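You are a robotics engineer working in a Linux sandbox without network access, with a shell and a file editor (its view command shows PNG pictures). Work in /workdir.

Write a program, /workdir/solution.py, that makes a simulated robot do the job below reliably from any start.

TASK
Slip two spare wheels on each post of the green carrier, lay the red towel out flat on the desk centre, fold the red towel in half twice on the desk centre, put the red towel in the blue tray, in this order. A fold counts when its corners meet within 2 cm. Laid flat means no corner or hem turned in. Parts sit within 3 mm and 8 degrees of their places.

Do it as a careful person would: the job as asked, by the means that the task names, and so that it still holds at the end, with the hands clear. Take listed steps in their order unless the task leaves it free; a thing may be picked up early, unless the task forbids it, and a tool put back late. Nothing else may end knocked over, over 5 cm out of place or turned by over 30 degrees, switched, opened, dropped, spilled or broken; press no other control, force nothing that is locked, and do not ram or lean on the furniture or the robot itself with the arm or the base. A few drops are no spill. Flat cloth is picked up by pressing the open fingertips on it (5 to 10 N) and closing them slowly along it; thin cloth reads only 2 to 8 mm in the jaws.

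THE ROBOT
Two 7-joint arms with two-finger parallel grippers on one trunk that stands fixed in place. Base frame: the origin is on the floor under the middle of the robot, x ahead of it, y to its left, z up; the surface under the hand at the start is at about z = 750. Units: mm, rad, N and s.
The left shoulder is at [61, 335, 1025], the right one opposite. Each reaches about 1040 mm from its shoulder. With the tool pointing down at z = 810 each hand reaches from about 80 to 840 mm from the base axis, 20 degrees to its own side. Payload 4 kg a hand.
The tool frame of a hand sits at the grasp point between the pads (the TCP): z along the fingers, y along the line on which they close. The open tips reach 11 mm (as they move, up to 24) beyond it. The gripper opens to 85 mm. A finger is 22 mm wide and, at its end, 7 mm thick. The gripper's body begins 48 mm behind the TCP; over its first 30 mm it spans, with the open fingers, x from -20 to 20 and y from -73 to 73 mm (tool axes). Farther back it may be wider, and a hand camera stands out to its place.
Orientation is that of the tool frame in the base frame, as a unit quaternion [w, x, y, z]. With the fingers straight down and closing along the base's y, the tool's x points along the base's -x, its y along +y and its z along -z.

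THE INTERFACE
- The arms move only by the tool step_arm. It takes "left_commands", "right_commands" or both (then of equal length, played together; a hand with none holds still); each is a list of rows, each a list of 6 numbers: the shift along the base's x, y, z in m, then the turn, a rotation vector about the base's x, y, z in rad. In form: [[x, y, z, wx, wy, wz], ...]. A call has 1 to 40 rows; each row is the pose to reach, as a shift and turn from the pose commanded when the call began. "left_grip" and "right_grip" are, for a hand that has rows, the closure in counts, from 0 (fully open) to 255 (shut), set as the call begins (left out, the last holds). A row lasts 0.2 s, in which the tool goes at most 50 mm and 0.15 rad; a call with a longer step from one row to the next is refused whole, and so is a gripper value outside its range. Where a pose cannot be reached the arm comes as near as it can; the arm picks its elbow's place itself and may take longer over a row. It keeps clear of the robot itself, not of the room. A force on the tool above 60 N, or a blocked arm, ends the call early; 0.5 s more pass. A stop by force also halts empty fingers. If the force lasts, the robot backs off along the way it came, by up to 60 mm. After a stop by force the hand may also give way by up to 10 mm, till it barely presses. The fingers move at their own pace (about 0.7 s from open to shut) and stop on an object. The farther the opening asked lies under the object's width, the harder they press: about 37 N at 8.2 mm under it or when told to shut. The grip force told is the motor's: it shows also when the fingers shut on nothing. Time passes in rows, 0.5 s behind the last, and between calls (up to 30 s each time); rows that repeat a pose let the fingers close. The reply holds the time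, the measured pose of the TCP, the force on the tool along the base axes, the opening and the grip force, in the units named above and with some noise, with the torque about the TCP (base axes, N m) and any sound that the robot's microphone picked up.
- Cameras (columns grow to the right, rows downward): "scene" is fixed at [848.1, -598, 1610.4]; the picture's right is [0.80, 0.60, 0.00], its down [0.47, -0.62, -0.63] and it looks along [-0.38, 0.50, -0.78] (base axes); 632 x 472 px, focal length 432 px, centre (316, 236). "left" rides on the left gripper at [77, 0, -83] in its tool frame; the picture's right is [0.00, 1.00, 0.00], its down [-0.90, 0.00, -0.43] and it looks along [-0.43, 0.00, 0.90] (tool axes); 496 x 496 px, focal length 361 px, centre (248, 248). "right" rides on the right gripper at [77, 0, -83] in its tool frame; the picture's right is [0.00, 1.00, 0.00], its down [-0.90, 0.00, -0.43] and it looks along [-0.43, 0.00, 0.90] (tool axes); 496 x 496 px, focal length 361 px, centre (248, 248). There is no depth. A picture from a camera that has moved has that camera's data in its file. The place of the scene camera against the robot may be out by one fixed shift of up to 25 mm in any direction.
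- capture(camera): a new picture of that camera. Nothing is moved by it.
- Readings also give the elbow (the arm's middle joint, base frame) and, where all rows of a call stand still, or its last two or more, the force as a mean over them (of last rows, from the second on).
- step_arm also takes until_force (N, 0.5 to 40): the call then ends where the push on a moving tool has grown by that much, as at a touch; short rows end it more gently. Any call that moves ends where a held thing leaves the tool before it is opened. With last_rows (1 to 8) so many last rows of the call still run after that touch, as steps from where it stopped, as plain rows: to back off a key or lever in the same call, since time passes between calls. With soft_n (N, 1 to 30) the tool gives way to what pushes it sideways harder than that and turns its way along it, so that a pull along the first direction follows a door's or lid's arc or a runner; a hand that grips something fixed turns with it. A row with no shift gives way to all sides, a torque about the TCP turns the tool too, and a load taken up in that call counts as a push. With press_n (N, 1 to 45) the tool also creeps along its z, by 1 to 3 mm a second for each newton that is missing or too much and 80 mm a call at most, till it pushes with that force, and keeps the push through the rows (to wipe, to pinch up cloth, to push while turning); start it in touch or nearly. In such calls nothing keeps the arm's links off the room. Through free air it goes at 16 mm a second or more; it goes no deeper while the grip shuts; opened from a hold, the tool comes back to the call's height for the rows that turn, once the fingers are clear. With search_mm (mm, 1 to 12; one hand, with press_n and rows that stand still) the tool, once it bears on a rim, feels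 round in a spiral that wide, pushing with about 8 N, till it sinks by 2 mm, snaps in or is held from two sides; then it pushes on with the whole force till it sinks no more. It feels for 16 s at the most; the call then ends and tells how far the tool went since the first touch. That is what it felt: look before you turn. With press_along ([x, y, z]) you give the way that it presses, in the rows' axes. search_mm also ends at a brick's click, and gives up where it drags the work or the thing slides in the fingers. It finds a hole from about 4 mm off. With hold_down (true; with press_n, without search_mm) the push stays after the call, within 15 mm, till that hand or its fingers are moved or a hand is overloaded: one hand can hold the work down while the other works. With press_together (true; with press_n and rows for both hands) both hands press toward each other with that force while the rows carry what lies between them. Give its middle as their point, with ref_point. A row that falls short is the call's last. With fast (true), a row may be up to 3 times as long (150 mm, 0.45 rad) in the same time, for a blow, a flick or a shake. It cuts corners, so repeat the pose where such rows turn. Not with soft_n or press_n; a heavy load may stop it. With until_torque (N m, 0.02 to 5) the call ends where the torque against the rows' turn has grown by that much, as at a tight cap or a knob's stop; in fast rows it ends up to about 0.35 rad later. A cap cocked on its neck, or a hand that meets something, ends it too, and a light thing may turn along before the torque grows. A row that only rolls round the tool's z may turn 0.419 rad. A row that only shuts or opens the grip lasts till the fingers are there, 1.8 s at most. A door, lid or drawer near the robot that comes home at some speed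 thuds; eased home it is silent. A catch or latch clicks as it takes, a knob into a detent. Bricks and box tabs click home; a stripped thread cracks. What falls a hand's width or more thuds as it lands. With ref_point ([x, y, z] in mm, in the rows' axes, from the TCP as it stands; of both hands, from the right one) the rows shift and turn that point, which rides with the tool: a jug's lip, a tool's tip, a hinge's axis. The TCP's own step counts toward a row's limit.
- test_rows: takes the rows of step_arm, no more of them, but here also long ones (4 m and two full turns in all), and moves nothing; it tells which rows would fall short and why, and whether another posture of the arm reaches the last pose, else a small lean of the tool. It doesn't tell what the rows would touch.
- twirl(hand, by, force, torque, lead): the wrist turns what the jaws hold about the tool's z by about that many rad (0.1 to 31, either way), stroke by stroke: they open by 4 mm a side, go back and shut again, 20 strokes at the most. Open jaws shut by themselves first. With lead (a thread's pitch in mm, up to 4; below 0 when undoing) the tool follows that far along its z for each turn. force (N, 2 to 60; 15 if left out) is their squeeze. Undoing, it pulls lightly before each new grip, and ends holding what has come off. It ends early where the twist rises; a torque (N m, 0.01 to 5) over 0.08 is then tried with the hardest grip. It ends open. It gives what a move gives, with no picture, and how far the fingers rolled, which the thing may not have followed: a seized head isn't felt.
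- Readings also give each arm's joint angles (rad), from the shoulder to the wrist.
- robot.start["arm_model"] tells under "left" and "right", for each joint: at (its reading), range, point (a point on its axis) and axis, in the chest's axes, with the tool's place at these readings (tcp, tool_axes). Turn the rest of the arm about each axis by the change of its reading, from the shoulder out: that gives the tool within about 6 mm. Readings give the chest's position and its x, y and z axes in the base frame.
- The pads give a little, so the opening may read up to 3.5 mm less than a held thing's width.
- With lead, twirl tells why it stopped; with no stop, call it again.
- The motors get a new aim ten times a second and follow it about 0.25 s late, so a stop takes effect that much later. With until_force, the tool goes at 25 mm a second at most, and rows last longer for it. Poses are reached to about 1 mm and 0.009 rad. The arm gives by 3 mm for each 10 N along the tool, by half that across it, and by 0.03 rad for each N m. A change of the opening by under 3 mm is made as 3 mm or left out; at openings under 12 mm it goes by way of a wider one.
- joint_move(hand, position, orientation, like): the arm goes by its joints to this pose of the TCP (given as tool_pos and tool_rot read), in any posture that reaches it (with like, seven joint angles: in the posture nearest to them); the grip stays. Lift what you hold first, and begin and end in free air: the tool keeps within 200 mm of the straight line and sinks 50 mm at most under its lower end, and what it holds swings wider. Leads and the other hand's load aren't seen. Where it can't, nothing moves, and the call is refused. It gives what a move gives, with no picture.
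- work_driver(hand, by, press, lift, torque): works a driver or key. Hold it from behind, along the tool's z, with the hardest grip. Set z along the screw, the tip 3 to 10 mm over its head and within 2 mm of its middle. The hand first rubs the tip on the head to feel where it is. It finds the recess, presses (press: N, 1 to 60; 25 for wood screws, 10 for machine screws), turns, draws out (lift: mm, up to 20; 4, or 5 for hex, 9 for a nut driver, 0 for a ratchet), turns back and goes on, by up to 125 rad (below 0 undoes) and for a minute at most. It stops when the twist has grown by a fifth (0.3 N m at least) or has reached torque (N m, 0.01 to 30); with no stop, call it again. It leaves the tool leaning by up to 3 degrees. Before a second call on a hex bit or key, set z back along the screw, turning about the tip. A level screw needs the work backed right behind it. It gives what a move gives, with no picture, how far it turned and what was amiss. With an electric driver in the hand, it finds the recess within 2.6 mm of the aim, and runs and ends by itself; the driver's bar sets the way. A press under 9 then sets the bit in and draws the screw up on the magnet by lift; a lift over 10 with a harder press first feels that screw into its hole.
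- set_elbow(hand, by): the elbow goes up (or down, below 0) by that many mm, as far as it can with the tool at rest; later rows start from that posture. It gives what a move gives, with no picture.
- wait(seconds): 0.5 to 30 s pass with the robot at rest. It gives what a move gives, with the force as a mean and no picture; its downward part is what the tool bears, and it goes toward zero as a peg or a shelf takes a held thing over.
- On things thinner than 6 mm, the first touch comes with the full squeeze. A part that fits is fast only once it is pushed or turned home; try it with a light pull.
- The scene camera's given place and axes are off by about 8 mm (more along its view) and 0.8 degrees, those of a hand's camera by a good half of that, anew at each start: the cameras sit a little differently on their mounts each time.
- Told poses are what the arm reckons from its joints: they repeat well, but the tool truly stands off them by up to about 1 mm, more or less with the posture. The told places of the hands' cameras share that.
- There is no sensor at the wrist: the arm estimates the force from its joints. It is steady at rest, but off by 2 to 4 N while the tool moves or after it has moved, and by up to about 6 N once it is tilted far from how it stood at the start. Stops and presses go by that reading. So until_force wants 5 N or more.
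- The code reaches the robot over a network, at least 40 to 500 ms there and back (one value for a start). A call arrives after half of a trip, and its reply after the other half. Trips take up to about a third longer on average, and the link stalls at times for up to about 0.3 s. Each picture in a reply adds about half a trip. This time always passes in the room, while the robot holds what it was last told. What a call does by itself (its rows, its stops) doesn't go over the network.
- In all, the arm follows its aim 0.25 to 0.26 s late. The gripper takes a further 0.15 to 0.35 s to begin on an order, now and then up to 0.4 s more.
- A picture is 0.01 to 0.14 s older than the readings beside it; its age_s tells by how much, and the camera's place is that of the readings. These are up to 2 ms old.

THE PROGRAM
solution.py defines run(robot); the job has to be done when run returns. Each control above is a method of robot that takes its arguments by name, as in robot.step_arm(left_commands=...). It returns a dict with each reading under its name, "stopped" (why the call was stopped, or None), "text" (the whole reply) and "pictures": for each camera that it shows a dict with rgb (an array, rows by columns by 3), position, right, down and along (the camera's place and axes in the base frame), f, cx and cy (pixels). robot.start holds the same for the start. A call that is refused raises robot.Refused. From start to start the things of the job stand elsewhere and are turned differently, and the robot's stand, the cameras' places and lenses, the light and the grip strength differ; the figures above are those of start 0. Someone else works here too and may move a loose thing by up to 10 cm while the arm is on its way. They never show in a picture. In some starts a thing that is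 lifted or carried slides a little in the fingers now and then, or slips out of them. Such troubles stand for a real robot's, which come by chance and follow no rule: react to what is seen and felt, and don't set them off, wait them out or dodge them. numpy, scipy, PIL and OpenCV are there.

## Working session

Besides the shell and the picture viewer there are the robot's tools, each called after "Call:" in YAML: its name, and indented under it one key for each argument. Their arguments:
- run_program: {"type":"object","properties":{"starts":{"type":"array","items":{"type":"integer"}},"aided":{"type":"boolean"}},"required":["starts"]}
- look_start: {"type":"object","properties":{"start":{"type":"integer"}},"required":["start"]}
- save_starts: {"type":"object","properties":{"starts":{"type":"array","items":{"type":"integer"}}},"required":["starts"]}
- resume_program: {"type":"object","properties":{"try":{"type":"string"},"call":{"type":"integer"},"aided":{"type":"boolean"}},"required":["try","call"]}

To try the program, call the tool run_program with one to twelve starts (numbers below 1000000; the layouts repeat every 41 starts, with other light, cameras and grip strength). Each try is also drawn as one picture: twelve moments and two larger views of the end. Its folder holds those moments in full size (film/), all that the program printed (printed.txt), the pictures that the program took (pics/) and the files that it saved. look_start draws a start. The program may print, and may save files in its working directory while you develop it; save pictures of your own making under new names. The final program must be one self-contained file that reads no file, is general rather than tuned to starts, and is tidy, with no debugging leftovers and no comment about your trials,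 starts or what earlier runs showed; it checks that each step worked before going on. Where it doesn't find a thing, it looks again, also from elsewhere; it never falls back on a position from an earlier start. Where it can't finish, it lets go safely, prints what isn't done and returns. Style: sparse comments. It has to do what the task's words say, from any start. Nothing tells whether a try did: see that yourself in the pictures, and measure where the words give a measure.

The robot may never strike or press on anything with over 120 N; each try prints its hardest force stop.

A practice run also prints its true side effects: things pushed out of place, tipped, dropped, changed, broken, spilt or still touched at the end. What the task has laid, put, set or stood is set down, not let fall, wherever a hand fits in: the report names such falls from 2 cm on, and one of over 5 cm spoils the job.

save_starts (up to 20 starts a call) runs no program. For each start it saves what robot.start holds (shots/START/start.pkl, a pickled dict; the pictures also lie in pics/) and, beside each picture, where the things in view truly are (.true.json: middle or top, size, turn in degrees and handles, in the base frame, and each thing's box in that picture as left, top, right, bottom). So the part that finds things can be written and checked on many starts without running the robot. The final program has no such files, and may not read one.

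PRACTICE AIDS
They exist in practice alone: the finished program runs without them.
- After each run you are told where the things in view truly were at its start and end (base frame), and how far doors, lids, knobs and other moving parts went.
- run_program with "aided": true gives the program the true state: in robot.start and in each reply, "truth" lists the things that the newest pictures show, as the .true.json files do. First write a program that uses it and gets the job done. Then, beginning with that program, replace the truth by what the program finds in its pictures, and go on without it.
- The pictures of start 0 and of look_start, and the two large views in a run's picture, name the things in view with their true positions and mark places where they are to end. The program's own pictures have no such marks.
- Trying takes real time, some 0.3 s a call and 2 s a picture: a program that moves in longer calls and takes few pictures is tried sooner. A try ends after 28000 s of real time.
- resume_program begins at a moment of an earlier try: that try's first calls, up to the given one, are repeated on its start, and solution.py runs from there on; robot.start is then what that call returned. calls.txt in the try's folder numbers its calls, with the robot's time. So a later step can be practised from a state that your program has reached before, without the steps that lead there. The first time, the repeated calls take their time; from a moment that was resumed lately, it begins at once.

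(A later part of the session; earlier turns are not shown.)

Call:
run_program:
  starts: [1,24,5,11,14,23]

```text
start 1: the program ran to its end; ended at 226 s after 134 calls; force stops 0; side effects: none; picture: runs/025_start1/film.png
truly, at the start (base frame, mm): green wheel carrier middle [729.0, -234.0, 787.0], turned -57.0 degrees; white-rimmed spare wheel middle [540.0, -177.0, 767.0], turned 138.0 degrees; white-rimmed spare wheel middle [537.0, -307.0, 768.0], turned -90.0 degrees; white-rimmed spare wheel middle [618.0, -205.0, 768.0], turned 104.0 degrees; white-rimmed spare wheel middle [615.0, -307.0, 768.0], turned -90.0 degrees; red towel middle [711.0, 15.0, 768.0], its own corners [[705.0, 59.0, 753.0], [593.0, 3.0, 758.0], [792.0, -105.0, 753.0], [761.0, 152.0, 753.0]], 33% lying open; desk centre top [665.0, 60.0, 750.0], turned -90.0 degrees; pit tray top [604.0, 414.0, 754.0], turned -87.0 degrees; small plywood board middle [615.0, -265.0, 753.0], turned -90.0 degrees; hub carrier middle [768.0, -364.0, 766.0], turned -70.0 degrees; blue tray middle [604.0, 414.0, 765.0], turned -87.0 degrees; hub carrier middle [767.0, -411.0, 766.0], turned -120.0 degrees
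truly, at the end (base frame, mm): green wheel carrier middle [730.0, -233.0, 787.0], turned -57.0 degrees; white-rimmed spare wheel middle [752.0, -267.0, 798.0], turned 125.0 degrees; white-rimmed spare wheel middle [709.0, -199.0, 801.0], turned -82.0 degrees; white-rimmed spare wheel middle [750.0, -267.0, 774.0], turned 95.0 degrees; white-rimmed spare wheel middle [707.0, -199.0, 777.0], turned -82.0 degrees; red towel middle [711.0, 15.0, 768.0], its own corners [[705.0, 59.0, 753.0], [593.0, 3.0, 758.0], [792.0, -105.0, 753.0], [761.0, 152.0, 753.0]], 33% lying open; desk centre top [665.0, 60.0, 750.0], turned -90.0 degrees; pit tray top [604.0, 414.0, 754.0], turned -87.0 degrees; small plywood board middle [615.0, -265.0, 753.0], turned -90.0 degrees; wheel nut middle [765.0, -365.0, 780.0], turned -70.0 degrees; hub carrier middle [768.0, -364.0, 766.0], turned -70.0 degrees; drive shaft middle [828.0, -290.0, 753.0], turned -94.0 degrees; drive shaft middle [850.0, -290.0, 753.0], turned -84.0 degrees; hub carrier middle [767.0, -411.0, 766.0], turned -120.0 degrees; model shock absorber middle [767.0, -465.0, 757.0], turned -90.0 degrees; model rear wing middle [940.0, -300.0, 781.0], turned -6.0 degrees
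truly, parts that move: tester knob turns from 0 (shut) to 135 (open) degrees: 45 at the start, 45 to 45 on the way, 45 at the end; shock absorber rod slides from 0 (shut) to 11 (open) mm: -0 at the start, -0 to -0 on the way, -0 at the end
calibrated right 7 [-1.25 -5.08 -2.52] [ 0.14  0.06 -0.02]
carrier ((0, 0), ([ 727.64, -232.98,  763.57]), ([ 0.08, -0.  ,  1.  ]), 122.78) [ 726.23 -233.2   764.  ]
wheel [ 618.32 -204.    781.47] 2.50 [0.46 0.2  1.01] lean 12
grip 49.7
carrier ((0, 0), ([ 727.67, -232.85,  763.47]), ([ 0.08, -0.  ,  1.  ]), 122.81) [ 726.46 -233.18  764.  ]
held 25 (([ 2.14, -0.77,  2.85]), ([ 0.18,  0.01, -0.98]), ([ 0.63, -0.62, -0.78]))
stands 65 [0.19 0.59]
held 7 (([ 1.3 , -0.95,  8.46]), ([ 0.17, -0.  , -0.98]), ([-0.83, -0.19,  5.6 ]))
stands 70 [0.22 0.71]
held 7 (([ 1.21, -1.03,  8.33]), ([ 0.17, -0.  , -0.98]), ([-0.09, -0.07, -0.13]))
stands 70 [0.22 0.73]
down 1.68 [-0.7, -0.3, 6.1] None
carrier ((1, 0), ([ 727.57, -232.77,  763.25]), ([0.07, 0.  , 1.  ]), 122.86) [ 726.4  -233.24  764.  ]
wheel [ 615.49 -306.03  781.52] 2.70 [ 0.49 -0.13  1.05] lean 12
grip 49.9
carrier ((1, 0), ([ 727.58, -232.69,  763.27]), ([0.07, 0.  , 1.  ]), 122.84) [ 726.37 -232.97  764.  ]
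held 25 (([ 2.2 , -1.  ,  4.15]), ([ 0.17,  0.02, -0.98]), ([ 0.7 , -0.96, -0.65]))
stands 52 [0.44 0.52]
held 7 (([ 1.86, -0.92,  3.91]), ([ 0.17,  0.02, -0.98]), ([-0.34,  0.08, -0.25]))
stands 54 [0.2  0.59]
down 1.83 [-1.1, -0.2, 6.6] None
carrier ((1, 1), ([ 727.84, -232.3 ,  763.66]), ([0.07, 0.01, 1.  ]), 122.84) [ 726.78 -232.84  764.  ]
wheel [ 540.37 -173.78  779.76] 11.23 [0.31 0.22 1.11] lean 12
grip 49.9
carrier ((1, 1), ([ 727.79, -232.4 ,  763.75]), ([0.07, 0.01, 1.  ]), 122.80) [ 726.72 -233.02  764.  ]
held 25 (([ 1.76, -0.81,  3.66]), ([ 0.18,  0.03, -0.98]), ([ 0.41, -1.27, -0.62]))
stands 54 [0.31 0.35]
held 7 (([ 0.86, -0.94,  5.66]), ([ 0.18,  0.01, -0.98]), ([-0.9 , -0.13,  1.99]))
stands 54 [0.38 0.46]
held 7 (([ 0.97, -0.8 ,  5.54]), ([ 0.18,  0.  , -0.98]), ([ 0.11,  0.14, -0.11]))
stands 54 [0.5  0.57]
down 1.25 [0.3, -0.7, 5.3] None
carrier ((2, 1), ([ 727.97, -232.5 ,  764.39]), ([0.06, 0.01, 1.  ]), 122.79) [ 727.03 -232.47  764.  ]
wheel [ 537.47 -305.94  781.75] 2.55 [ 0.33 -0.03  0.77] lean 12
grip 49.9
carrier ((2, 1), ([ 727.78, -232.36,  764.35]), ([0.06, 0.01, 1.  ]), 122.75) [ 726.85 -232.23  764.  ]
held 25 (([ 2.28, -0.51,  3.98]), ([ 0.17,  0.02, -0.99]), ([ 0.65, -0.43, -0.09]))
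stands 48 [0.26 0.34]
held 7 (([ 2.17, -0.54,  3.79]), ([ 0.17,  0.02, -0.99]), ([-0.11, -0.03, -0.19]))
stands 49 [0.3  0.39]
down 0.52 [-0.8, 0.5, 6.2] None
carrier ((2, 2), ([ 727.88, -232.32,  764.05]), ([0.07, 0.  , 1.  ]), 122.54) [ 727.27 -232.81  764.  ]
END (2, 2) 224.9

start 24: the program ran to its end; ended at 177 s after 130 calls; force stops 0; side effects: none; picture: runs/025_start24/film.png
truly, at the start (base frame, mm): green wheel carrier middle [785.0, -337.0, 787.0], turned 30.0 degrees; white-rimmed spare wheel middle [587.0, -373.0, 768.0], turned -90.0 degrees; white-rimmed spare wheel middle [597.0, -468.0, 768.0], turned 103.0 degrees; white-rimmed spare wheel middle [652.0, -369.0, 768.0], turned 86.0 degrees; white-rimmed spare wheel middle [665.0, -457.0, 768.0], turned -90.0 degrees; red towel middle [652.0, -96.0, 770.0], its own corners [[644.0, -59.0, 753.0], [544.0, -140.0, 760.0], [740.0, -139.0, 753.0], [661.0, 50.0, 753.0]], 27% lying open; pit tray top [654.0, 215.0, 754.0], turned -91.0 degrees; small plywood board middle [665.0, -415.0, 753.0], turned -90.0 degrees; wheel nut middle [815.0, -515.0, 780.0], turned -70.0 degrees; blue tray middle [654.0, 215.0, 765.0], turned -91.0 degrees; wheel nut middle [815.0, -560.0, 780.0], turned -120.0 degrees; hub carrier middle [818.0, -514.0, 766.0], turned -70.0 degrees; hub carrier middle [817.0, -562.0, 766.0], turned -120.0 degrees
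truly, at the end (base frame, mm): green wheel carrier middle [785.0, -337.0, 786.0], turned 30.0 degrees; white-rimmed spare wheel middle [751.0, -356.0, 801.0], turned -88.0 degrees; white-rimmed spare wheel middle [820.0, -317.0, 797.0], turned 119.0 degrees; white-rimmed spare wheel middle [750.0, -357.0, 777.0], turned 88.0 degrees; white-rimmed spare wheel middle [820.0, -317.0, 773.0], turned -77.0 degrees; red towel middle [652.0, -96.0, 770.0], its own corners [[644.0, -59.0, 753.0], [544.0, -140.0, 760.0], [740.0, -139.0, 753.0], [661.0, 50.0, 753.0]], 27% lying open; pit tray top [654.0, 215.0, 754.0], turned -91.0 degrees; small plywood board middle [665.0, -415.0, 753.0], turned -90.0 degrees; drive shaft middle [878.0, -440.0, 753.0], turned -94.0 degrees; drive shaft middle [900.0, -440.0, 753.0], turned -84.0 degrees; model rear wing middle [990.0, -450.0, 781.0], turned -6.0 degrees; gearbox cover middle [988.0, -232.0, 761.0], turned 176.0 degrees; instruction sheet middle [635.0, 650.0, 750.0], its own corners [[523.0, 712.0, 750.0], [538.0, 565.0, 750.0], [747.0, 587.0, 750.0], [732.0, 734.0, 750.0]], 100% lying open
truly, parts that move: tester switch slides from 0 (shut) to 10 (open) mm: 0 at the start, 0 to 0 on the way, 0 at the end; shock absorber rod slides from 0 (shut) to 11 (open) mm: -0 at the start, -0 to -0 on the way, -0 at the end; right suspension arm turns from 0 (shut) to 22 (open) degrees: -0 at the start, -0 to -0 on the way, -0 at the end
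calibrated right 7 [ 0.48 -5.07  6.09] [-0.16  0.02 -0.12]
carrier ((0, 0), ([ 784.69, -337.01,  764.  ]), ([0.06, 0.01, 1.  ]), 29.85) [ 783.11 -338.24  764.  ]
wheel [ 653.35 -369.17  782.54] 0.25 [ 0.26 -0.07 -0.02] lean 24
grip 49.5
carrier ((0, 0), ([ 784.81, -336.98,  764.03]), ([0.06, 0.01, 1.  ]), 29.78) [ 783.4  -338.09  764.  ]
held 25 (([2.5 , 0.34, 7.16]), ([ 0.4 , -0.  , -0.92]), ([-0.11,  0.67,  0.28]))
stands 63 [0.24 0.29]
held 7 (([ 2.54, -0.15,  7.06]), ([ 0.4 , -0.  , -0.92]), ([ 0.05, -0.48, -0.1 ]))
stands 65 [0.06 0.1 ]
down 0.52 [-1.1, 1.2, 5.3] None
carrier ((1, 0), ([ 784.83, -337.18,  764.19]), ([0.06, 0.01, 1.  ]), 29.97) [ 783.41 -338.14  764.  ]
wheel [ 666.34 -457.36  781.91] 1.54 [ 0.31 -0.07  0.46] lean 24
grip 50.1
carrier ((1, 0), ([ 784.97, -336.98,  764.29]), ([0.06, 0.01, 1.  ]), 29.96) [ 783.6  -337.99  764.  ]
held 25 (([3.11, 0.4 , 6.2 ]), ([ 0.39,  0.01, -0.92]), ([ 0.35,  0.66, -0.07]))
stands 32 [0.23 0.27]
held 7 (([3.04, 0.42, 5.81]), ([ 0.39,  0.01, -0.92]), ([-0.06,  0.02, -0.4 ]))
stands 36 [0.31 0.36]
down 1.03 [-2.7, 0.8, 5.2] None
carrier ((1, 1), ([ 785.24, -336.87,  764.31]), ([0.06, 0.01, 1.  ]), 29.93) [ 783.76 -338.01  764.  ]
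wheel [ 588.54 -373.1   782.85] 0.10 [-0.   -0.63 -0.38] lean 24
grip 50.1
carrier ((1, 1), ([ 785.  , -337.01,  764.37]), ([0.06, 0.01, 1.  ]), 29.93) [ 783.46 -338.07  764.  ]
held 25 (([2.72, 0.02, 6.41]), ([ 0.41, -0.  , -0.91]), ([-0.02,  0.36, -0.01]))
stands 43 [0.1  0.14]
held 7 (([2.55, 0.1 , 6.55]), ([ 0.41, -0.  , -0.91]), ([-0.17,  0.08,  0.13]))
stands 42 [0.12 0.19]
down 0.36 [-0.9, 1.1, 4.6] None
carrier ((2, 1), ([ 785.32, -336.72,  764.81]), ([0.06, 0.02, 1.  ]), 29.96) [ 784.02 -337.72  764.  ]
wheel [ 598.63 -468.27  782.5 ] 0.97 [-0.1  -0.17  0.02] lean 24
grip 50.1
carrier ((2, 1), ([ 785.33, -337.07,  764.76]), ([0.06, 0.02, 1.  ]), 29.95) [ 783.94 -338.1   764.  ]
held 25 (([2.72, 0.49, 6.46]), ([ 0.4 ,  0.01, -0.92]), ([-0.05,  0.48,  0.33]))
stands 35 [0.22 0.26]
held 7 (([2.96, 0.33, 6.08]), ([ 0.4 ,  0.01, -0.92]), ([ 0.24, -0.15, -0.38]))
stands 36 [0.1  0.14]
down 0.88 [-2.5, -0.2, 4.4] None
carrier ((2, 2), ([ 785.3 , -337.04,  763.81]), ([0.05, 0.01, 1.  ]), 29.99) [ 783.88 -338.16  764.  ]
END (2, 2) 176.3

start 5: the program ran to its end; ended at 177 s after 145 calls; force stops 0; side effects: none; picture: runs/025_start5/film.png
truly, at the start (base frame, mm): green wheel carrier middle [301.0, -746.0, 789.0], turned -135.0 degrees; white-rimmed spare wheel middle [182.0, -586.0, 766.0], turned -162.0 degrees; white-rimmed spare wheel middle [163.0, -668.0, 768.0], turned -135.0 degrees; white-rimmed spare wheel middle [305.0, -629.0, 767.0], turned 136.0 degrees; white-rimmed spare wheel middle [218.0, -723.0, 768.0], turned -135.0 degrees; red towel middle [459.0, -464.0, 769.0], its own corners [[468.0, -439.0, 753.0], [350.0, -452.0, 753.0], [481.0, -593.0, 753.0], [544.0, -352.0, 753.0]], 29% lying open; desk centre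 top [513.0, -499.0, 750.0], turned -135.0 degrees; pit tray top [708.0, -215.0, 754.0], turned -135.0 degrees; small plywood board middle [247.0, -693.0, 753.0], turned -135.0 degrees; wheel nut middle [283.0, -870.0, 780.0], turned -115.0 degrees; wheel nut middle [251.0, -902.0, 780.0], turned -165.0 degrees; hub carrier middle [285.0, -871.0, 766.0], turned -115.0 degrees; hub carrier middle [252.0, -904.0, 766.0], turned -165.0 degrees; model shock absorber middle [213.0, -942.0, 757.0], turned -135.0 degrees; drive shaft middle [380.0, -861.0, 753.0], turned -139.0 degrees
truly, at the end (base frame, mm): green wheel carrier middle [301.0, -746.0, 789.0], turned -135.0 degrees; white-rimmed spare wheel middle [329.0, -717.0, 802.0], turned -153.0 degrees; white-rimmed spare wheel middle [273.0, -774.0, 778.0], turned -126.0 degrees; white-rimmed spare wheel middle [272.0, -774.0, 802.0], turned 31.0 degrees; white-rimmed spare wheel middle [328.0, -717.0, 778.0], turned -122.0 degrees; red towel middle [459.0, -464.0, 769.0], its own corners [[468.0, -439.0, 753.0], [350.0, -452.0, 753.0], [481.0, -593.0, 753.0], [544.0, -352.0, 753.0]], 29% lying open; desk centre top [513.0, -499.0, 750.0], turned -135.0 degrees; pit tray top [708.0, -215.0, 754.0], turned -135.0 degrees; small plywood board middle [248.0, -693.0, 753.0], turned -135.0 degrees; hub carrier middle [285.0, -871.0, 766.0], turned -115.0 degrees; drive shaft middle [380.0, -861.0, 753.0], turned -139.0 degrees; hub carrier middle [252.0, -904.0, 766.0], turned -165.0 degrees; drive shaft middle [396.0, -877.0, 753.0], turned -129.0 degrees; model shock absorber middle [213.0, -942.0, 757.0], turned -135.0 degrees; gearbox cover middle [605.0, -792.0, 761.0], turned 131.0 degrees
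truly, parts that move: shock absorber rod slides from 0 (shut) to 11 (open) mm: -0 at the start, -0 to -0 on the way, -0 at the end
36  764.  ]
held 25 (([ 0.61, -0.36,  1.46]), ([-0.02, -0.01, -1.  ]), ([ 0.38, -0.78, -0.87]))
stands 81 [0.61 0.71]
held 7 (([ 0.53, -0.34,  1.31]), ([-0.02, -0.01, -1.  ]), ([-0.08,  0.02, -0.15]))
stands 78 [0.69 0.89]
down 0.06 [-1.0, 0.4, 5.4] None
carrier ((1, 0), ([ 300.96, -745.92,  766.49]), ([-0., -0.,  1.]), 45.04) [ 300.23 -745.65  764.  ]
wheel [ 217.96 -722.55  780.86] 1.16 [ 0.13 -0.44  1.02] lean 0
grip 49.9
carrier ((1, 0), ([ 300.86, -745.94,  766.69]), ([-0., -0.,  1.]), 45.04) [ 300.07 -745.63  764.  ]
held 25 (([-0.27, -0.23,  1.41]), ([-0.02,  0.  , -1.  ]), ([ 0.49, -0.48, -0.85]))
stands 63 [0.14 0.46]
held 7 (([-0.51,  0.  ,  1.12]), ([-0.02,  0.  , -1.  ]), ([-0.25,  0.23, -0.29]))
stands 60 [0.12 0.55]
down -0.14 [-1.3, 0.8, 7.1] None
carrier ((1, 1), ([ 301.09, -746.04,  766.42]), ([-0.01,  0.01,  1.  ]), 45.21) [ 300.25 -745.84  764.  ]
wheel [ 364.06 -642.86  775.8 ] 0.56 [0.12 0.13 0.02] lean 0
grip 49.9
carrier ((1, 1), ([ 301.  , -746.1 ,  766.18]), ([-0.01,  0.01,  1.  ]), 45.22) [ 300.11 -745.9   764.  ]
held 25 (([-0.59, -0.32,  2.83]), ([-0.  , -0.01, -1.  ]), ([-0.62, -0.5 ,  0.43]))
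stands 61 [0.13 0.18]
held 7 (([-0.25, -0.13,  2.42]), ([-0.  , -0.01, -1.  ]), ([ 0.34,  0.19, -0.41]))
stands 57 [0.25 0.38]
  stop 139.1 stopped in row 9 (right hand): the force on the tool changed by as much as was asked; the commanded pose now l
down 0.60 [0.1, 0.3, 1.5] stopped in row 9 (right hand): the force on the tool changed by as much as was asked; the commanded pose now lies on the row's line, as far along as the tool got
carrier ((2, 1), ([ 301.16, -746.02,  766.15]), ([-0.01,  0.01,  1.  ]), 45.24) [ 300.34 -745.77  764.  ]
wheel [ 180.48 -585.07  779.88] 10.75 [-0.14  0.14 -0.53] lean 0
grip 49.9
carrier ((2, 1), ([ 300.93, -745.96,  766.56]), ([-0.01,  0.01,  1.  ]), 45.21) [ 300.01 -745.63  764.  ]
held 25 (([-0.75,  0.05,  2.73]), ([ 0.,  0., -1.]), ([-0.42,  0.18,  0.42]))
stands 56 [0.18 0.28]
held 7 (([-0.73, -0.04,  2.8 ]), ([ 0.,  0., -1.]), ([ 0.02, -0.09,  0.07]))
stands 54 [0.21 0.31]
  stop 172.8 stopped in row 9 (right hand): the force on the tool changed by as much as was asked; the commanded pose now l
down 0.60 [0.2, 0.2, 1.0] stopped in row 9 (right hand): the force on the tool changed by as much as was asked; the commanded pose now lies on the row's line, as far along as the tool got
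carrier ((2, 2), ([ 301.24, -745.87,  766.43]), ([-0.01,  0.01,  1.  ]), 45.00) [ 300.16 -745.56  764.  ]
END (2, 2) 177.2

start 11: the program ran to its end; ended at 157 s after 126 calls; force stops 0; side effects: none; picture: runs/025_start11/film.png
truly, at the start (base frame, mm): green wheel carrier middle [769.0, -214.0, 788.0], turned 79.0 degrees; white-rimmed spare wheel middle [561.0, -197.0, 768.0], turned -163.0 degrees; white-rimmed spare wheel middle [622.0, -340.0, 768.0], turned 87.0 degrees; white-rimmed spare wheel middle [545.0, -314.0, 766.0], turned -134.0 degrees; white-rimmed spare wheel middle [710.0, -351.0, 767.0], turned -69.0 degrees; red towel middle [713.0, 117.0, 769.0], its own corners [[699.0, 169.0, 753.0], [611.0, 73.0, 757.0], [826.0, 41.0, 753.0], [675.0, 247.0, 773.0]], 27% lying open; desk centre top [715.0, 60.0, 750.0], turned -90.0 degrees; pit tray top [650.0, 399.0, 754.0], turned -87.0 degrees; small plywood board middle [665.0, -265.0, 753.0], turned -90.0 degrees
truly, at the end (base frame, mm): green wheel carrier middle [769.0, -214.0, 788.0], turned 79.0 degrees; white-rimmed spare wheel middle [776.0, -175.0, 800.0], turned -166.0 degrees; white-rimmed spare wheel middle [776.0, -175.0, 776.0], turned 101.0 degrees; white-rimmed spare wheel middle [761.0, -253.0, 802.0], turned -129.0 degrees; white-rimmed spare wheel middle [761.0, -253.0, 778.0], turned -61.0 degrees; red towel middle [713.0, 117.0, 769.0], its own corners [[699.0, 169.0, 753.0], [611.0, 73.0, 757.0], [826.0, 41.0, 753.0], [675.0, 247.0, 773.0]], 27% lying open; desk centre top [715.0, 60.0, 750.0], turned -90.0 degrees; pit tray top [650.0, 399.0, 754.0], turned -87.0 degrees; small plywood board middle [665.0, -265.0, 753.0], turned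 -90.0 degrees; wheel nut middle [815.0, -365.0, 780.0], turned -70.0 degrees; hub carrier middle [818.0, -364.0, 766.0], turned -70.0 degrees; drive shaft middle [878.0, -290.0, 753.0], turned -94.0 degrees; drive shaft middle [900.0, -290.0, 753.0], turned -84.0 degrees; hub carrier middle [817.0, -412.0, 766.0], turned -120.0 degrees; model shock absorber middle [817.0, -465.0, 757.0], turned -90.0 degrees; model rear wing middle [990.0, -300.0, 781.0], turned -6.0 degrees
truly, parts that move: shock absorber rod slides from 0 (shut) to 11 (open) mm: -0 at the start, -0 to -0 on the way, -0 at the end
calibrated right 7 [-3.04  3.28 -9.2 ] [-0.32 -0.1   0.55]
carrier ((0, 0), ([ 767.05, -213.8 ,  763.98]), ([0.01, 0.02, 1.  ]), 79.44) [ 766.73 -215.29  764.  ]
wheel [ 708.66 -352.29  780.48] 13.96 [ 0.33  0.04 -0.35] lean 15
grip 50.0
carrier ((0, 0), ([ 767.11, -213.66,  763.86]), ([0.01, 0.03, 1.  ]), 79.38) [ 766.72 -215.06  764.  ]
held 25 (([ 1.5 , -0.27,  6.  ]), ([ 0.27, -0.01, -0.96]), ([ 0.31, -0.54,  0.37]))
stands 71 [0.27 0.34]
held 7 (([ 1.35, -0.31,  6.09]), ([ 0.27, -0.01, -0.96]), ([-0.15, -0.04,  0.1 ]))
stands 70 [0.33 0.41]
down 0.91 [-4.2, -1.7, 5.9] None
carrier ((1, 0), ([ 767.4 , -213.72,  763.75]), ([0.01, 0.03, 1.  ]), 79.26) [ 766.97 -215.12  764.  ]
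wheel [ 620.86 -338.77  780.59] 1.51 [ 0.38 -0.12  0.77] lean 15
grip 49.6
carrier ((1, 0), ([ 767.29, -213.68,  763.87]), ([0.01, 0.03, 1.  ]), 79.28) [ 766.88 -214.93  764.  ]
held 25 (([ 2.  , -0.04,  4.4 ]), ([ 0.24,  0.01, -0.97]), ([ 0.65, -0.15, -0.05]))
stands 53 [0.28 0.36]
held 7 (([ 1.87, -0.08,  4.09]), ([ 0.24,  0.01, -0.97]), ([-0.13, -0.05, -0.31]))
stands 52 [0.24 0.28]
down 1.15 [-0.6, -0.6, 4.5] None
carrier ((1, 1), ([ 767.19, -213.62,  764.  ]), ([-0.01,  0.03,  1.  ]), 79.41) [ 766.75 -214.85  764.  ]
wheel [ 541.28 -313.12  779.13] 10.64 [ 0.53 -0.04 -0.02] lean 15
grip 49.6
carrier ((1, 1), ([ 767.14, -213.47,  763.97]), ([-0.01,  0.03,  1.  ]), 79.40) [ 766.75 -214.73  764.  ]
held 25 (([ 1.44, -0.38,  6.85]), ([ 0.25, -0.  , -0.97]), ([-0.59,  0.35,  2.25]))
stands 49 [0.24 0.36]
held 7 (([1.24, 0.04, 7.15]), ([ 0.25, -0.  , -0.97]), ([-0.2 ,  0.42,  0.3 ]))
stands 49 [0.35 0.6 ]
down 0.81 [-0.2, 0.3, 6.6] None
carrier ((2, 1), ([ 767.23, -213.83,  764.28]), ([-0.  ,  0.03,  1.  ]), 79.40) [ 766.71 -214.85  764.  ]
wheel [ 559.46 -196.24  781.34] 0.72 [0.21 0.04 0.01] lean 15
grip 49.6
carrier ((2, 1), ([ 767.14, -213.76,  764.62]), ([-0.  ,  0.03,  1.  ]), 79.41) [ 766.69 -214.85  764.  ]
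held 25 (([ 1.79, -0.14,  4.23]), ([ 0.25, -0.  , -0.97]), ([-0.03, -0.02, -0.32]))
stands 51 [0.35 0.45]
held 7 (([ 1.97, -0.43,  4.57]), ([ 0.25, -0.  , -0.97]), ([ 0.18, -0.3 ,  0.35]))
stands 51 [0.49 0.64]
down 0.43 [-3.3, -1.3, 4.3] None
carrier ((2, 2), ([ 767.01, -213.53,  764.88]), ([-0.  ,  0.03,  1.  ]), 79.27) [ 766.46 -214.52  764.  ]
END (2, 2) 157.2

start 14: the program ran to its end; ended at 189 s after 160 calls; force stops 0; side effects: none; picture: runs/025_start14/film.png
truly, at the start (base frame, mm): green wheel carrier middle [609.0, -335.0, 789.0], turned -88.0 degrees; white-rimmed spare wheel middle [419.0, -287.0, 767.0], turned 102.0 degrees; white-rimmed spare wheel middle [465.0, -424.0, 767.0], turned -58.0 degrees; white-rimmed spare wheel middle [533.0, -295.0, 768.0], turned -88.0 degrees; white-rimmed spare wheel middle [536.0, -379.0, 768.0], turned -88.0 degrees; red towel middle [526.0, -107.0, 774.0], its own corners [[524.0, -92.0, 753.0], [466.0, -201.0, 759.0], [598.0, -111.0, 781.0], [421.0, 4.0, 753.0]], 27% lying open; desk centre top [565.0, -40.0, 750.0], turned -90.0 degrees; pit tray top [495.0, 305.0, 754.0], turned -93.0 degrees; small plywood board middle [534.0, -337.0, 753.0], turned -88.0 degrees; wheel nut middle [665.0, -465.0, 780.0], turned -70.0 degrees; wheel nut middle [665.0, -510.0, 780.0], turned -120.0 degrees; hub carrier middle [668.0, -464.0, 766.0], turned -70.0 degrees; hub carrier middle [667.0, -511.0, 766.0], turned -120.0 degrees; drive shaft middle [728.0, -390.0, 753.0], turned -94.0 degrees; model shock absorber middle [667.0, -565.0, 757.0], turned -90.0 degrees; shock absorber rod middle [692.0, -565.0, 757.0], slid to -0.0 (shut 0.0, open 11.0)
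truly, at the end (base frame, mm): green wheel carrier middle [610.0, -335.0, 789.0], turned -88.0 degrees; white-rimmed spare wheel middle [612.0, -375.0, 778.0], turned 89.0 degrees; white-rimmed spare wheel middle [609.0, -295.0, 802.0], turned -41.0 degrees; white-rimmed spare wheel middle [611.0, -375.0, 802.0], turned -97.0 degrees; white-rimmed spare wheel middle [609.0, -295.0, 778.0], turned -79.0 degrees; red towel middle [526.0, -107.0, 774.0], its own corners [[524.0, -92.0, 753.0], [466.0, -201.0, 759.0], [598.0, -111.0, 781.0], [421.0, 4.0, 753.0]], 27% lying open; desk centre top [565.0, -40.0, 750.0], turned -90.0 degrees; pit tray top [495.0, 305.0, 754.0], turned -93.0 degrees; small plywood board middle [535.0, -337.0, 753.0], turned -88.0 degrees; wheel nut middle [665.0, -465.0, 780.0], turned -70.0 degrees; hub carrier middle [668.0, -464.0, 766.0], turned -70.0 degrees; drive shaft middle [728.0, -390.0, 753.0], turned -94.0 degrees; hub carrier middle [667.0, -511.0, 766.0], turned -120.0 degrees; drive shaft middle [750.0, -390.0, 753.0], turned -84.0 degrees; model shock absorber middle [667.0, -565.0, 757.0], turned -90.0 degrees; model rear wing middle [840.0, -400.0, 781.0], turned -6.0 degrees
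truly, parts that move: shock absorber rod slides from 0 (shut) to 11 (open) mm: -0 at the start, -0 to -0 on the way, -0 at the end
 ([-0.01,  0.  , -1.  ]), ([ 0.15, -0.02, -0.53]))
stands 78 [0.15 0.3 ]
down -0.22 [-1.8, 0.3, 3.7] None
carrier ((1, 0), ([ 608.71, -334.94,  765.52]), ([0., 0., 1.]), 91.78) [ 607.99 -335.55  764.  ]
wheel [ 534.66 -378.54  780.95] 1.34 [-0.53  0.11 -1.19] lean 0
grip 50.0
carrier ((1, 0), ([ 608.59, -334.89,  765.8 ]), ([0., 0., 1.]), 91.74) [ 607.94 -335.53  764.  ]
held 25 (([-0.59, -0.26,  2.54]), ([ 0.03, -0.  , -1.  ]), ([-0.32, -0.43,  0.7 ]))
stands 57 [0.14 0.22]
held 7 (([-0.69, -0.26,  2.71]), ([ 0.03, -0.  , -1.  ]), ([-0.1 ,  0.  ,  0.17]))
stands 56 [0.2  0.27]
down -0.37 [-0.9, 3.2, 6.0] None
carrier ((1, 1), ([ 608.82, -334.67,  765.51]), ([ 0.01, -0.  ,  1.  ]), 91.62) [ 608.08 -335.32  764.  ]
wheel [ 532.35 -294.65  780.8 ] 1.08 [-0.37 -0.21 -0.86] lean 0
grip 50.0
carrier ((1, 1), ([ 608.52, -334.97,  765.67]), ([ 0.01, -0.  ,  1.  ]), 91.61) [ 607.86 -335.56  764.  ]
held 25 (([-0.48, -0.23,  2.32]), ([ 0.02,  0.01, -1.  ]), ([-0.09, -0.32,  0.43]))
stands 55 [0.27 0.36]
held 7 (([-0.56, -0.04,  2.39]), ([ 0.02,  0.01, -1.  ]), ([-0.07,  0.19,  0.07]))
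stands 55 [0.17 0.27]
  stop 134.5 stopped in row 9 (right hand): the force on the tool changed by as much as was asked; the commanded pose now l
down -0.20 [-0.2, 1.4, 0.7] stopped in row 9 (right hand): the force on the tool changed by as much as was asked; the commanded pose now lies on the row's line, as far along as the tool got
carrier ((2, 1), ([ 609.16, -335.1 ,  765.46]), ([ 0.01, -0.  ,  1.  ]), 91.61) [ 608.54 -335.6   764.  ]
wheel [ 421.55 -483.19  774.86] 1.13 [-0.19  0.29 -0.43] lean 0
grip 49.6
  stop 154.4 stopped in row 1 (right hand): the held thing left the tool; the commanded pose is now the measured one
carrier None None
carrier ((2, 1), ([ 608.9 , -335.34,  765.56]), ([ 0.01, -0.  ,  1.  ]), 91.51) [ 608.81 -335.95  764.  ]
carrier ((2, 1), ([ 608.67, -334.95,  765.43]), ([ 0.01, -0.  ,  1.  ]), 91.62) [ 608.12 -335.48  764.  ]
wheel [ 414.01 -483.84  773.98] 0.38 [-0.22  0.31 -0.03] lean 0
grip 49.6
carrier ((2, 1), ([ 608.75, -335.1 ,  765.66]), ([ 0.01, -0.  ,  1.  ]), 91.61) [ 608.24 -335.52  764.  ]
held 25 (([-0.26,  0.01,  2.3 ]), ([-0.01,  0.01, -1.  ]), ([-0.36, -0.39, -0.33]))
stands 55 [0.22 0.36]
held 7 (([-0.31, -0.32,  1.82]), ([-0.01,  0.01, -1.  ]), ([-0.04, -0.33, -0.48]))
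stands 56 [0.19 0.3 ]
down -0.12 [-0.9, 0.0, 3.6] None
carrier ((2, 2), ([ 609.01, -334.94,  766.02]), ([0.01, 0.  , 1.  ]), 91.80) [ 608.45 -335.36  764.  ]
END (2, 2) 188.9

start 23: the program ran to its end; ended at 158 s after 128 calls; force stops 0; side effects: none; picture: runs/025_start23/film.png
truly, at the start (base frame, mm): green wheel carrier middle [631.0, -349.0, 787.0], turned 45.0 degrees; white-rimmed spare wheel middle [412.0, -274.0, 766.0], turned 106.0 degrees; white-rimmed spare wheel middle [434.0, -351.0, 768.0], turned 68.0 degrees; white-rimmed spare wheel middle [515.0, -323.0, 768.0], turned -90.0 degrees; white-rimmed spare wheel middle [515.0, -407.0, 768.0], turned -90.0 degrees; red towel middle [553.0, 34.0, 768.0], its own corners [[533.0, 58.0, 753.0], [464.0, -45.0, 756.0], [685.0, -19.0, 753.0], [510.0, 155.0, 791.0]], 30% lying open; desk centre top [565.0, -40.0, 750.0], turned -90.0 degrees; pit tray top [502.0, 247.0, 754.0], turned -83.0 degrees; blue tray middle [502.0, 247.0, 765.0], turned -83.0 degrees; small plywood board middle [515.0, -365.0, 753.0], turned -90.0 degrees; wheel nut middle [665.0, -465.0, 780.0], turned -70.0 degrees; small screwdriver middle [735.0, 314.0, 758.0], turned 7.0 degrees; hub carrier middle [668.0, -464.0, 766.0], turned -70.0 degrees; wheel nut middle [665.0, -510.0, 780.0], turned -120.0 degrees; 2 mm black hex key middle [800.0, 75.0, 751.0], turned -102.0 degrees
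truly, at the end (base frame, mm): green wheel carrier middle [631.0, -349.0, 787.0], turned 45.0 degrees; white-rimmed spare wheel middle [660.0, -320.0, 798.0], turned 96.0 degrees; white-rimmed spare wheel middle [604.0, -377.0, 802.0], turned 67.0 degrees; white-rimmed spare wheel middle [603.0, -377.0, 778.0], turned -116.0 degrees; white-rimmed spare wheel middle [659.0, -320.0, 774.0], turned -50.0 degrees; red towel middle [553.0, 34.0, 768.0], its own corners [[533.0, 58.0, 753.0], [464.0, -45.0, 756.0], [685.0, -19.0, 753.0], [510.0, 155.0, 791.0]], 30% lying open; desk centre top [565.0, -40.0, 750.0], turned -90.0 degrees; pit tray top [502.0, 247.0, 754.0], turned -83.0 degrees; small plywood board middle [515.0, -365.0, 753.0], turned -90.0 degrees; wheel nut middle [665.0, -465.0, 780.0], turned -70.0 degrees; hub carrier middle [668.0, -464.0, 766.0], turned -70.0 degrees; drive shaft middle [728.0, -390.0, 753.0], turned -94.0 degrees; drive shaft middle [750.0, -390.0, 753.0], turned -84.0 degrees; hub carrier middle [667.0, -512.0, 766.0], turned -120.0 degrees; model shock absorber middle [666.0, -565.0, 757.0], turned -90.0 degrees; model rear wing middle [840.0, -400.0, 781.0], turned -6.0 degrees
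truly, parts that move: tester knob turns from 0 (shut) to 135 (open) degrees: 45 at the start, 45 to 45 on the way, 45 at the end; shock absorber rod slides from 0 (shut) to 11 (open) mm: -0 at the start, -0 to -0 on the way, -0 at the end
calibrated right 7 [ 0.37 -0.08  1.02] [-0.36 -0.3   0.44]
carrier ((0, 0), ([ 628.91, -349.57,  764.41]), ([0.07, 0.01, 1.  ]), 45.39) [ 627.39 -350.79  764.  ]
wheel [ 514.69 -323.93  781.65] 0.53 [-0.06  0.07 -0.47] lean 0
grip 49.9
carrier ((0, 0), ([ 628.86, -349.68,  764.08]), ([0.07, 0.01, 1.  ]), 45.34) [ 627.35 -350.74  764.  ]
held 25 (([0.89, 1.04, 2.69]), ([ 0.02,  0.01, -1.  ]), ([ 0.43,  0.72, -0.07]))
stands 81 [0.11 0.32]
held 7 (([0.33, 1.21, 3.33]), ([ 0.02,  0.01, -1.  ]), ([-0.57,  0.17,  0.64]))
stands 75 [0.08 0.12]
down 0.01 [-1.8, -0.4, 4.7] None
carrier ((1, 0), ([ 629.25, -349.3 ,  764.11]), ([0.07, 0.01, 1.  ]), 45.44) [ 627.69 -350.35  764.  ]
wheel [ 514.48 -407.58  781.16] 0.33 [-0.41  0.06  0.02] lean 0
grip 49.9
carrier ((1, 0), ([ 629.1 , -349.54,  764.07]), ([0.07, 0.01, 1.  ]), 45.52) [ 627.43 -350.71  764.  ]
held 25 (([-0.23,  0.71,  2.24]), ([ 0.01, -0.01, -1.  ]), ([-0.11,  0.66,  0.  ]))
stands 58 [0.21 0.34]
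held 7 (([-0.42,  1.07,  2.25]), ([ 0.01, -0.01, -1.  ]), ([-0.19,  0.35,  0.02]))
stands 57 [0.2  0.39]
down 0.44 [-1.9, -0.8, 4.3] None
carrier ((1, 1), ([ 629.  , -349.3 ,  763.97]), ([0.07, 0.01, 1.  ]), 45.46) [ 627.42 -350.55  764.  ]
wheel [ 433.4  -351.86  781.42] 0.30 [ 0.06 -0.06 -0.15] lean 0
grip 49.9
carrier ((1, 1), ([ 629.12, -349.6 ,  764.13]), ([0.07, 0.01, 1.  ]), 45.49) [ 627.48 -350.91  764.  ]
held 25 (([-0.28,  0.91,  2.46]), ([ 0.01, -0.  , -1.  ]), ([0.06, 1.43, 0.19]))
stands 56 [0.07 0.15]
held 7 (([-0.37,  0.94,  2.21]), ([ 0.01,  0.  , -1.  ]), ([-0.09,  0.03, -0.25]))
stands 54 [0.16 0.31]
down 0.07 [-0.8, -0.7, 3.4] None
carrier ((2, 1), ([ 629.12, -349.51,  763.7 ]), ([0.07, 0.01, 1.  ]), 45.44) [ 627.63 -350.6   764.  ]
wheel [ 411.45 -272.75  778.92] 11.12 [ 0.05 -0.16 -0.05] lean 0
grip 49.9
carrier ((2, 1), ([ 629.2 , -349.49,  764.08]), ([0.07, 0.01, 1.  ]), 45.44) [ 627.53 -350.67  764.  ]
held 25 (([-0.15,  0.38,  1.22]), ([-0.02, -0.02, -1.  ]), ([-0.18,  0.41, -0.79]))
stands 55 [0.23 0.31]
held 7 (([-0.08,  0.76,  1.07]), ([-0.02, -0.02, -1.  ]), ([ 0.07,  0.38, -0.15]))
stands 55 [0.29 0.42]
down 0.67 [-1.4, -1.4, 3.7] None
carrier ((2, 2), ([ 629.48, -349.2 ,  764.18]), ([0.07, 0.01, 1.  ]), 45.31) [ 628.3  -350.39  764.  ]
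END (2, 2) 157.5
```

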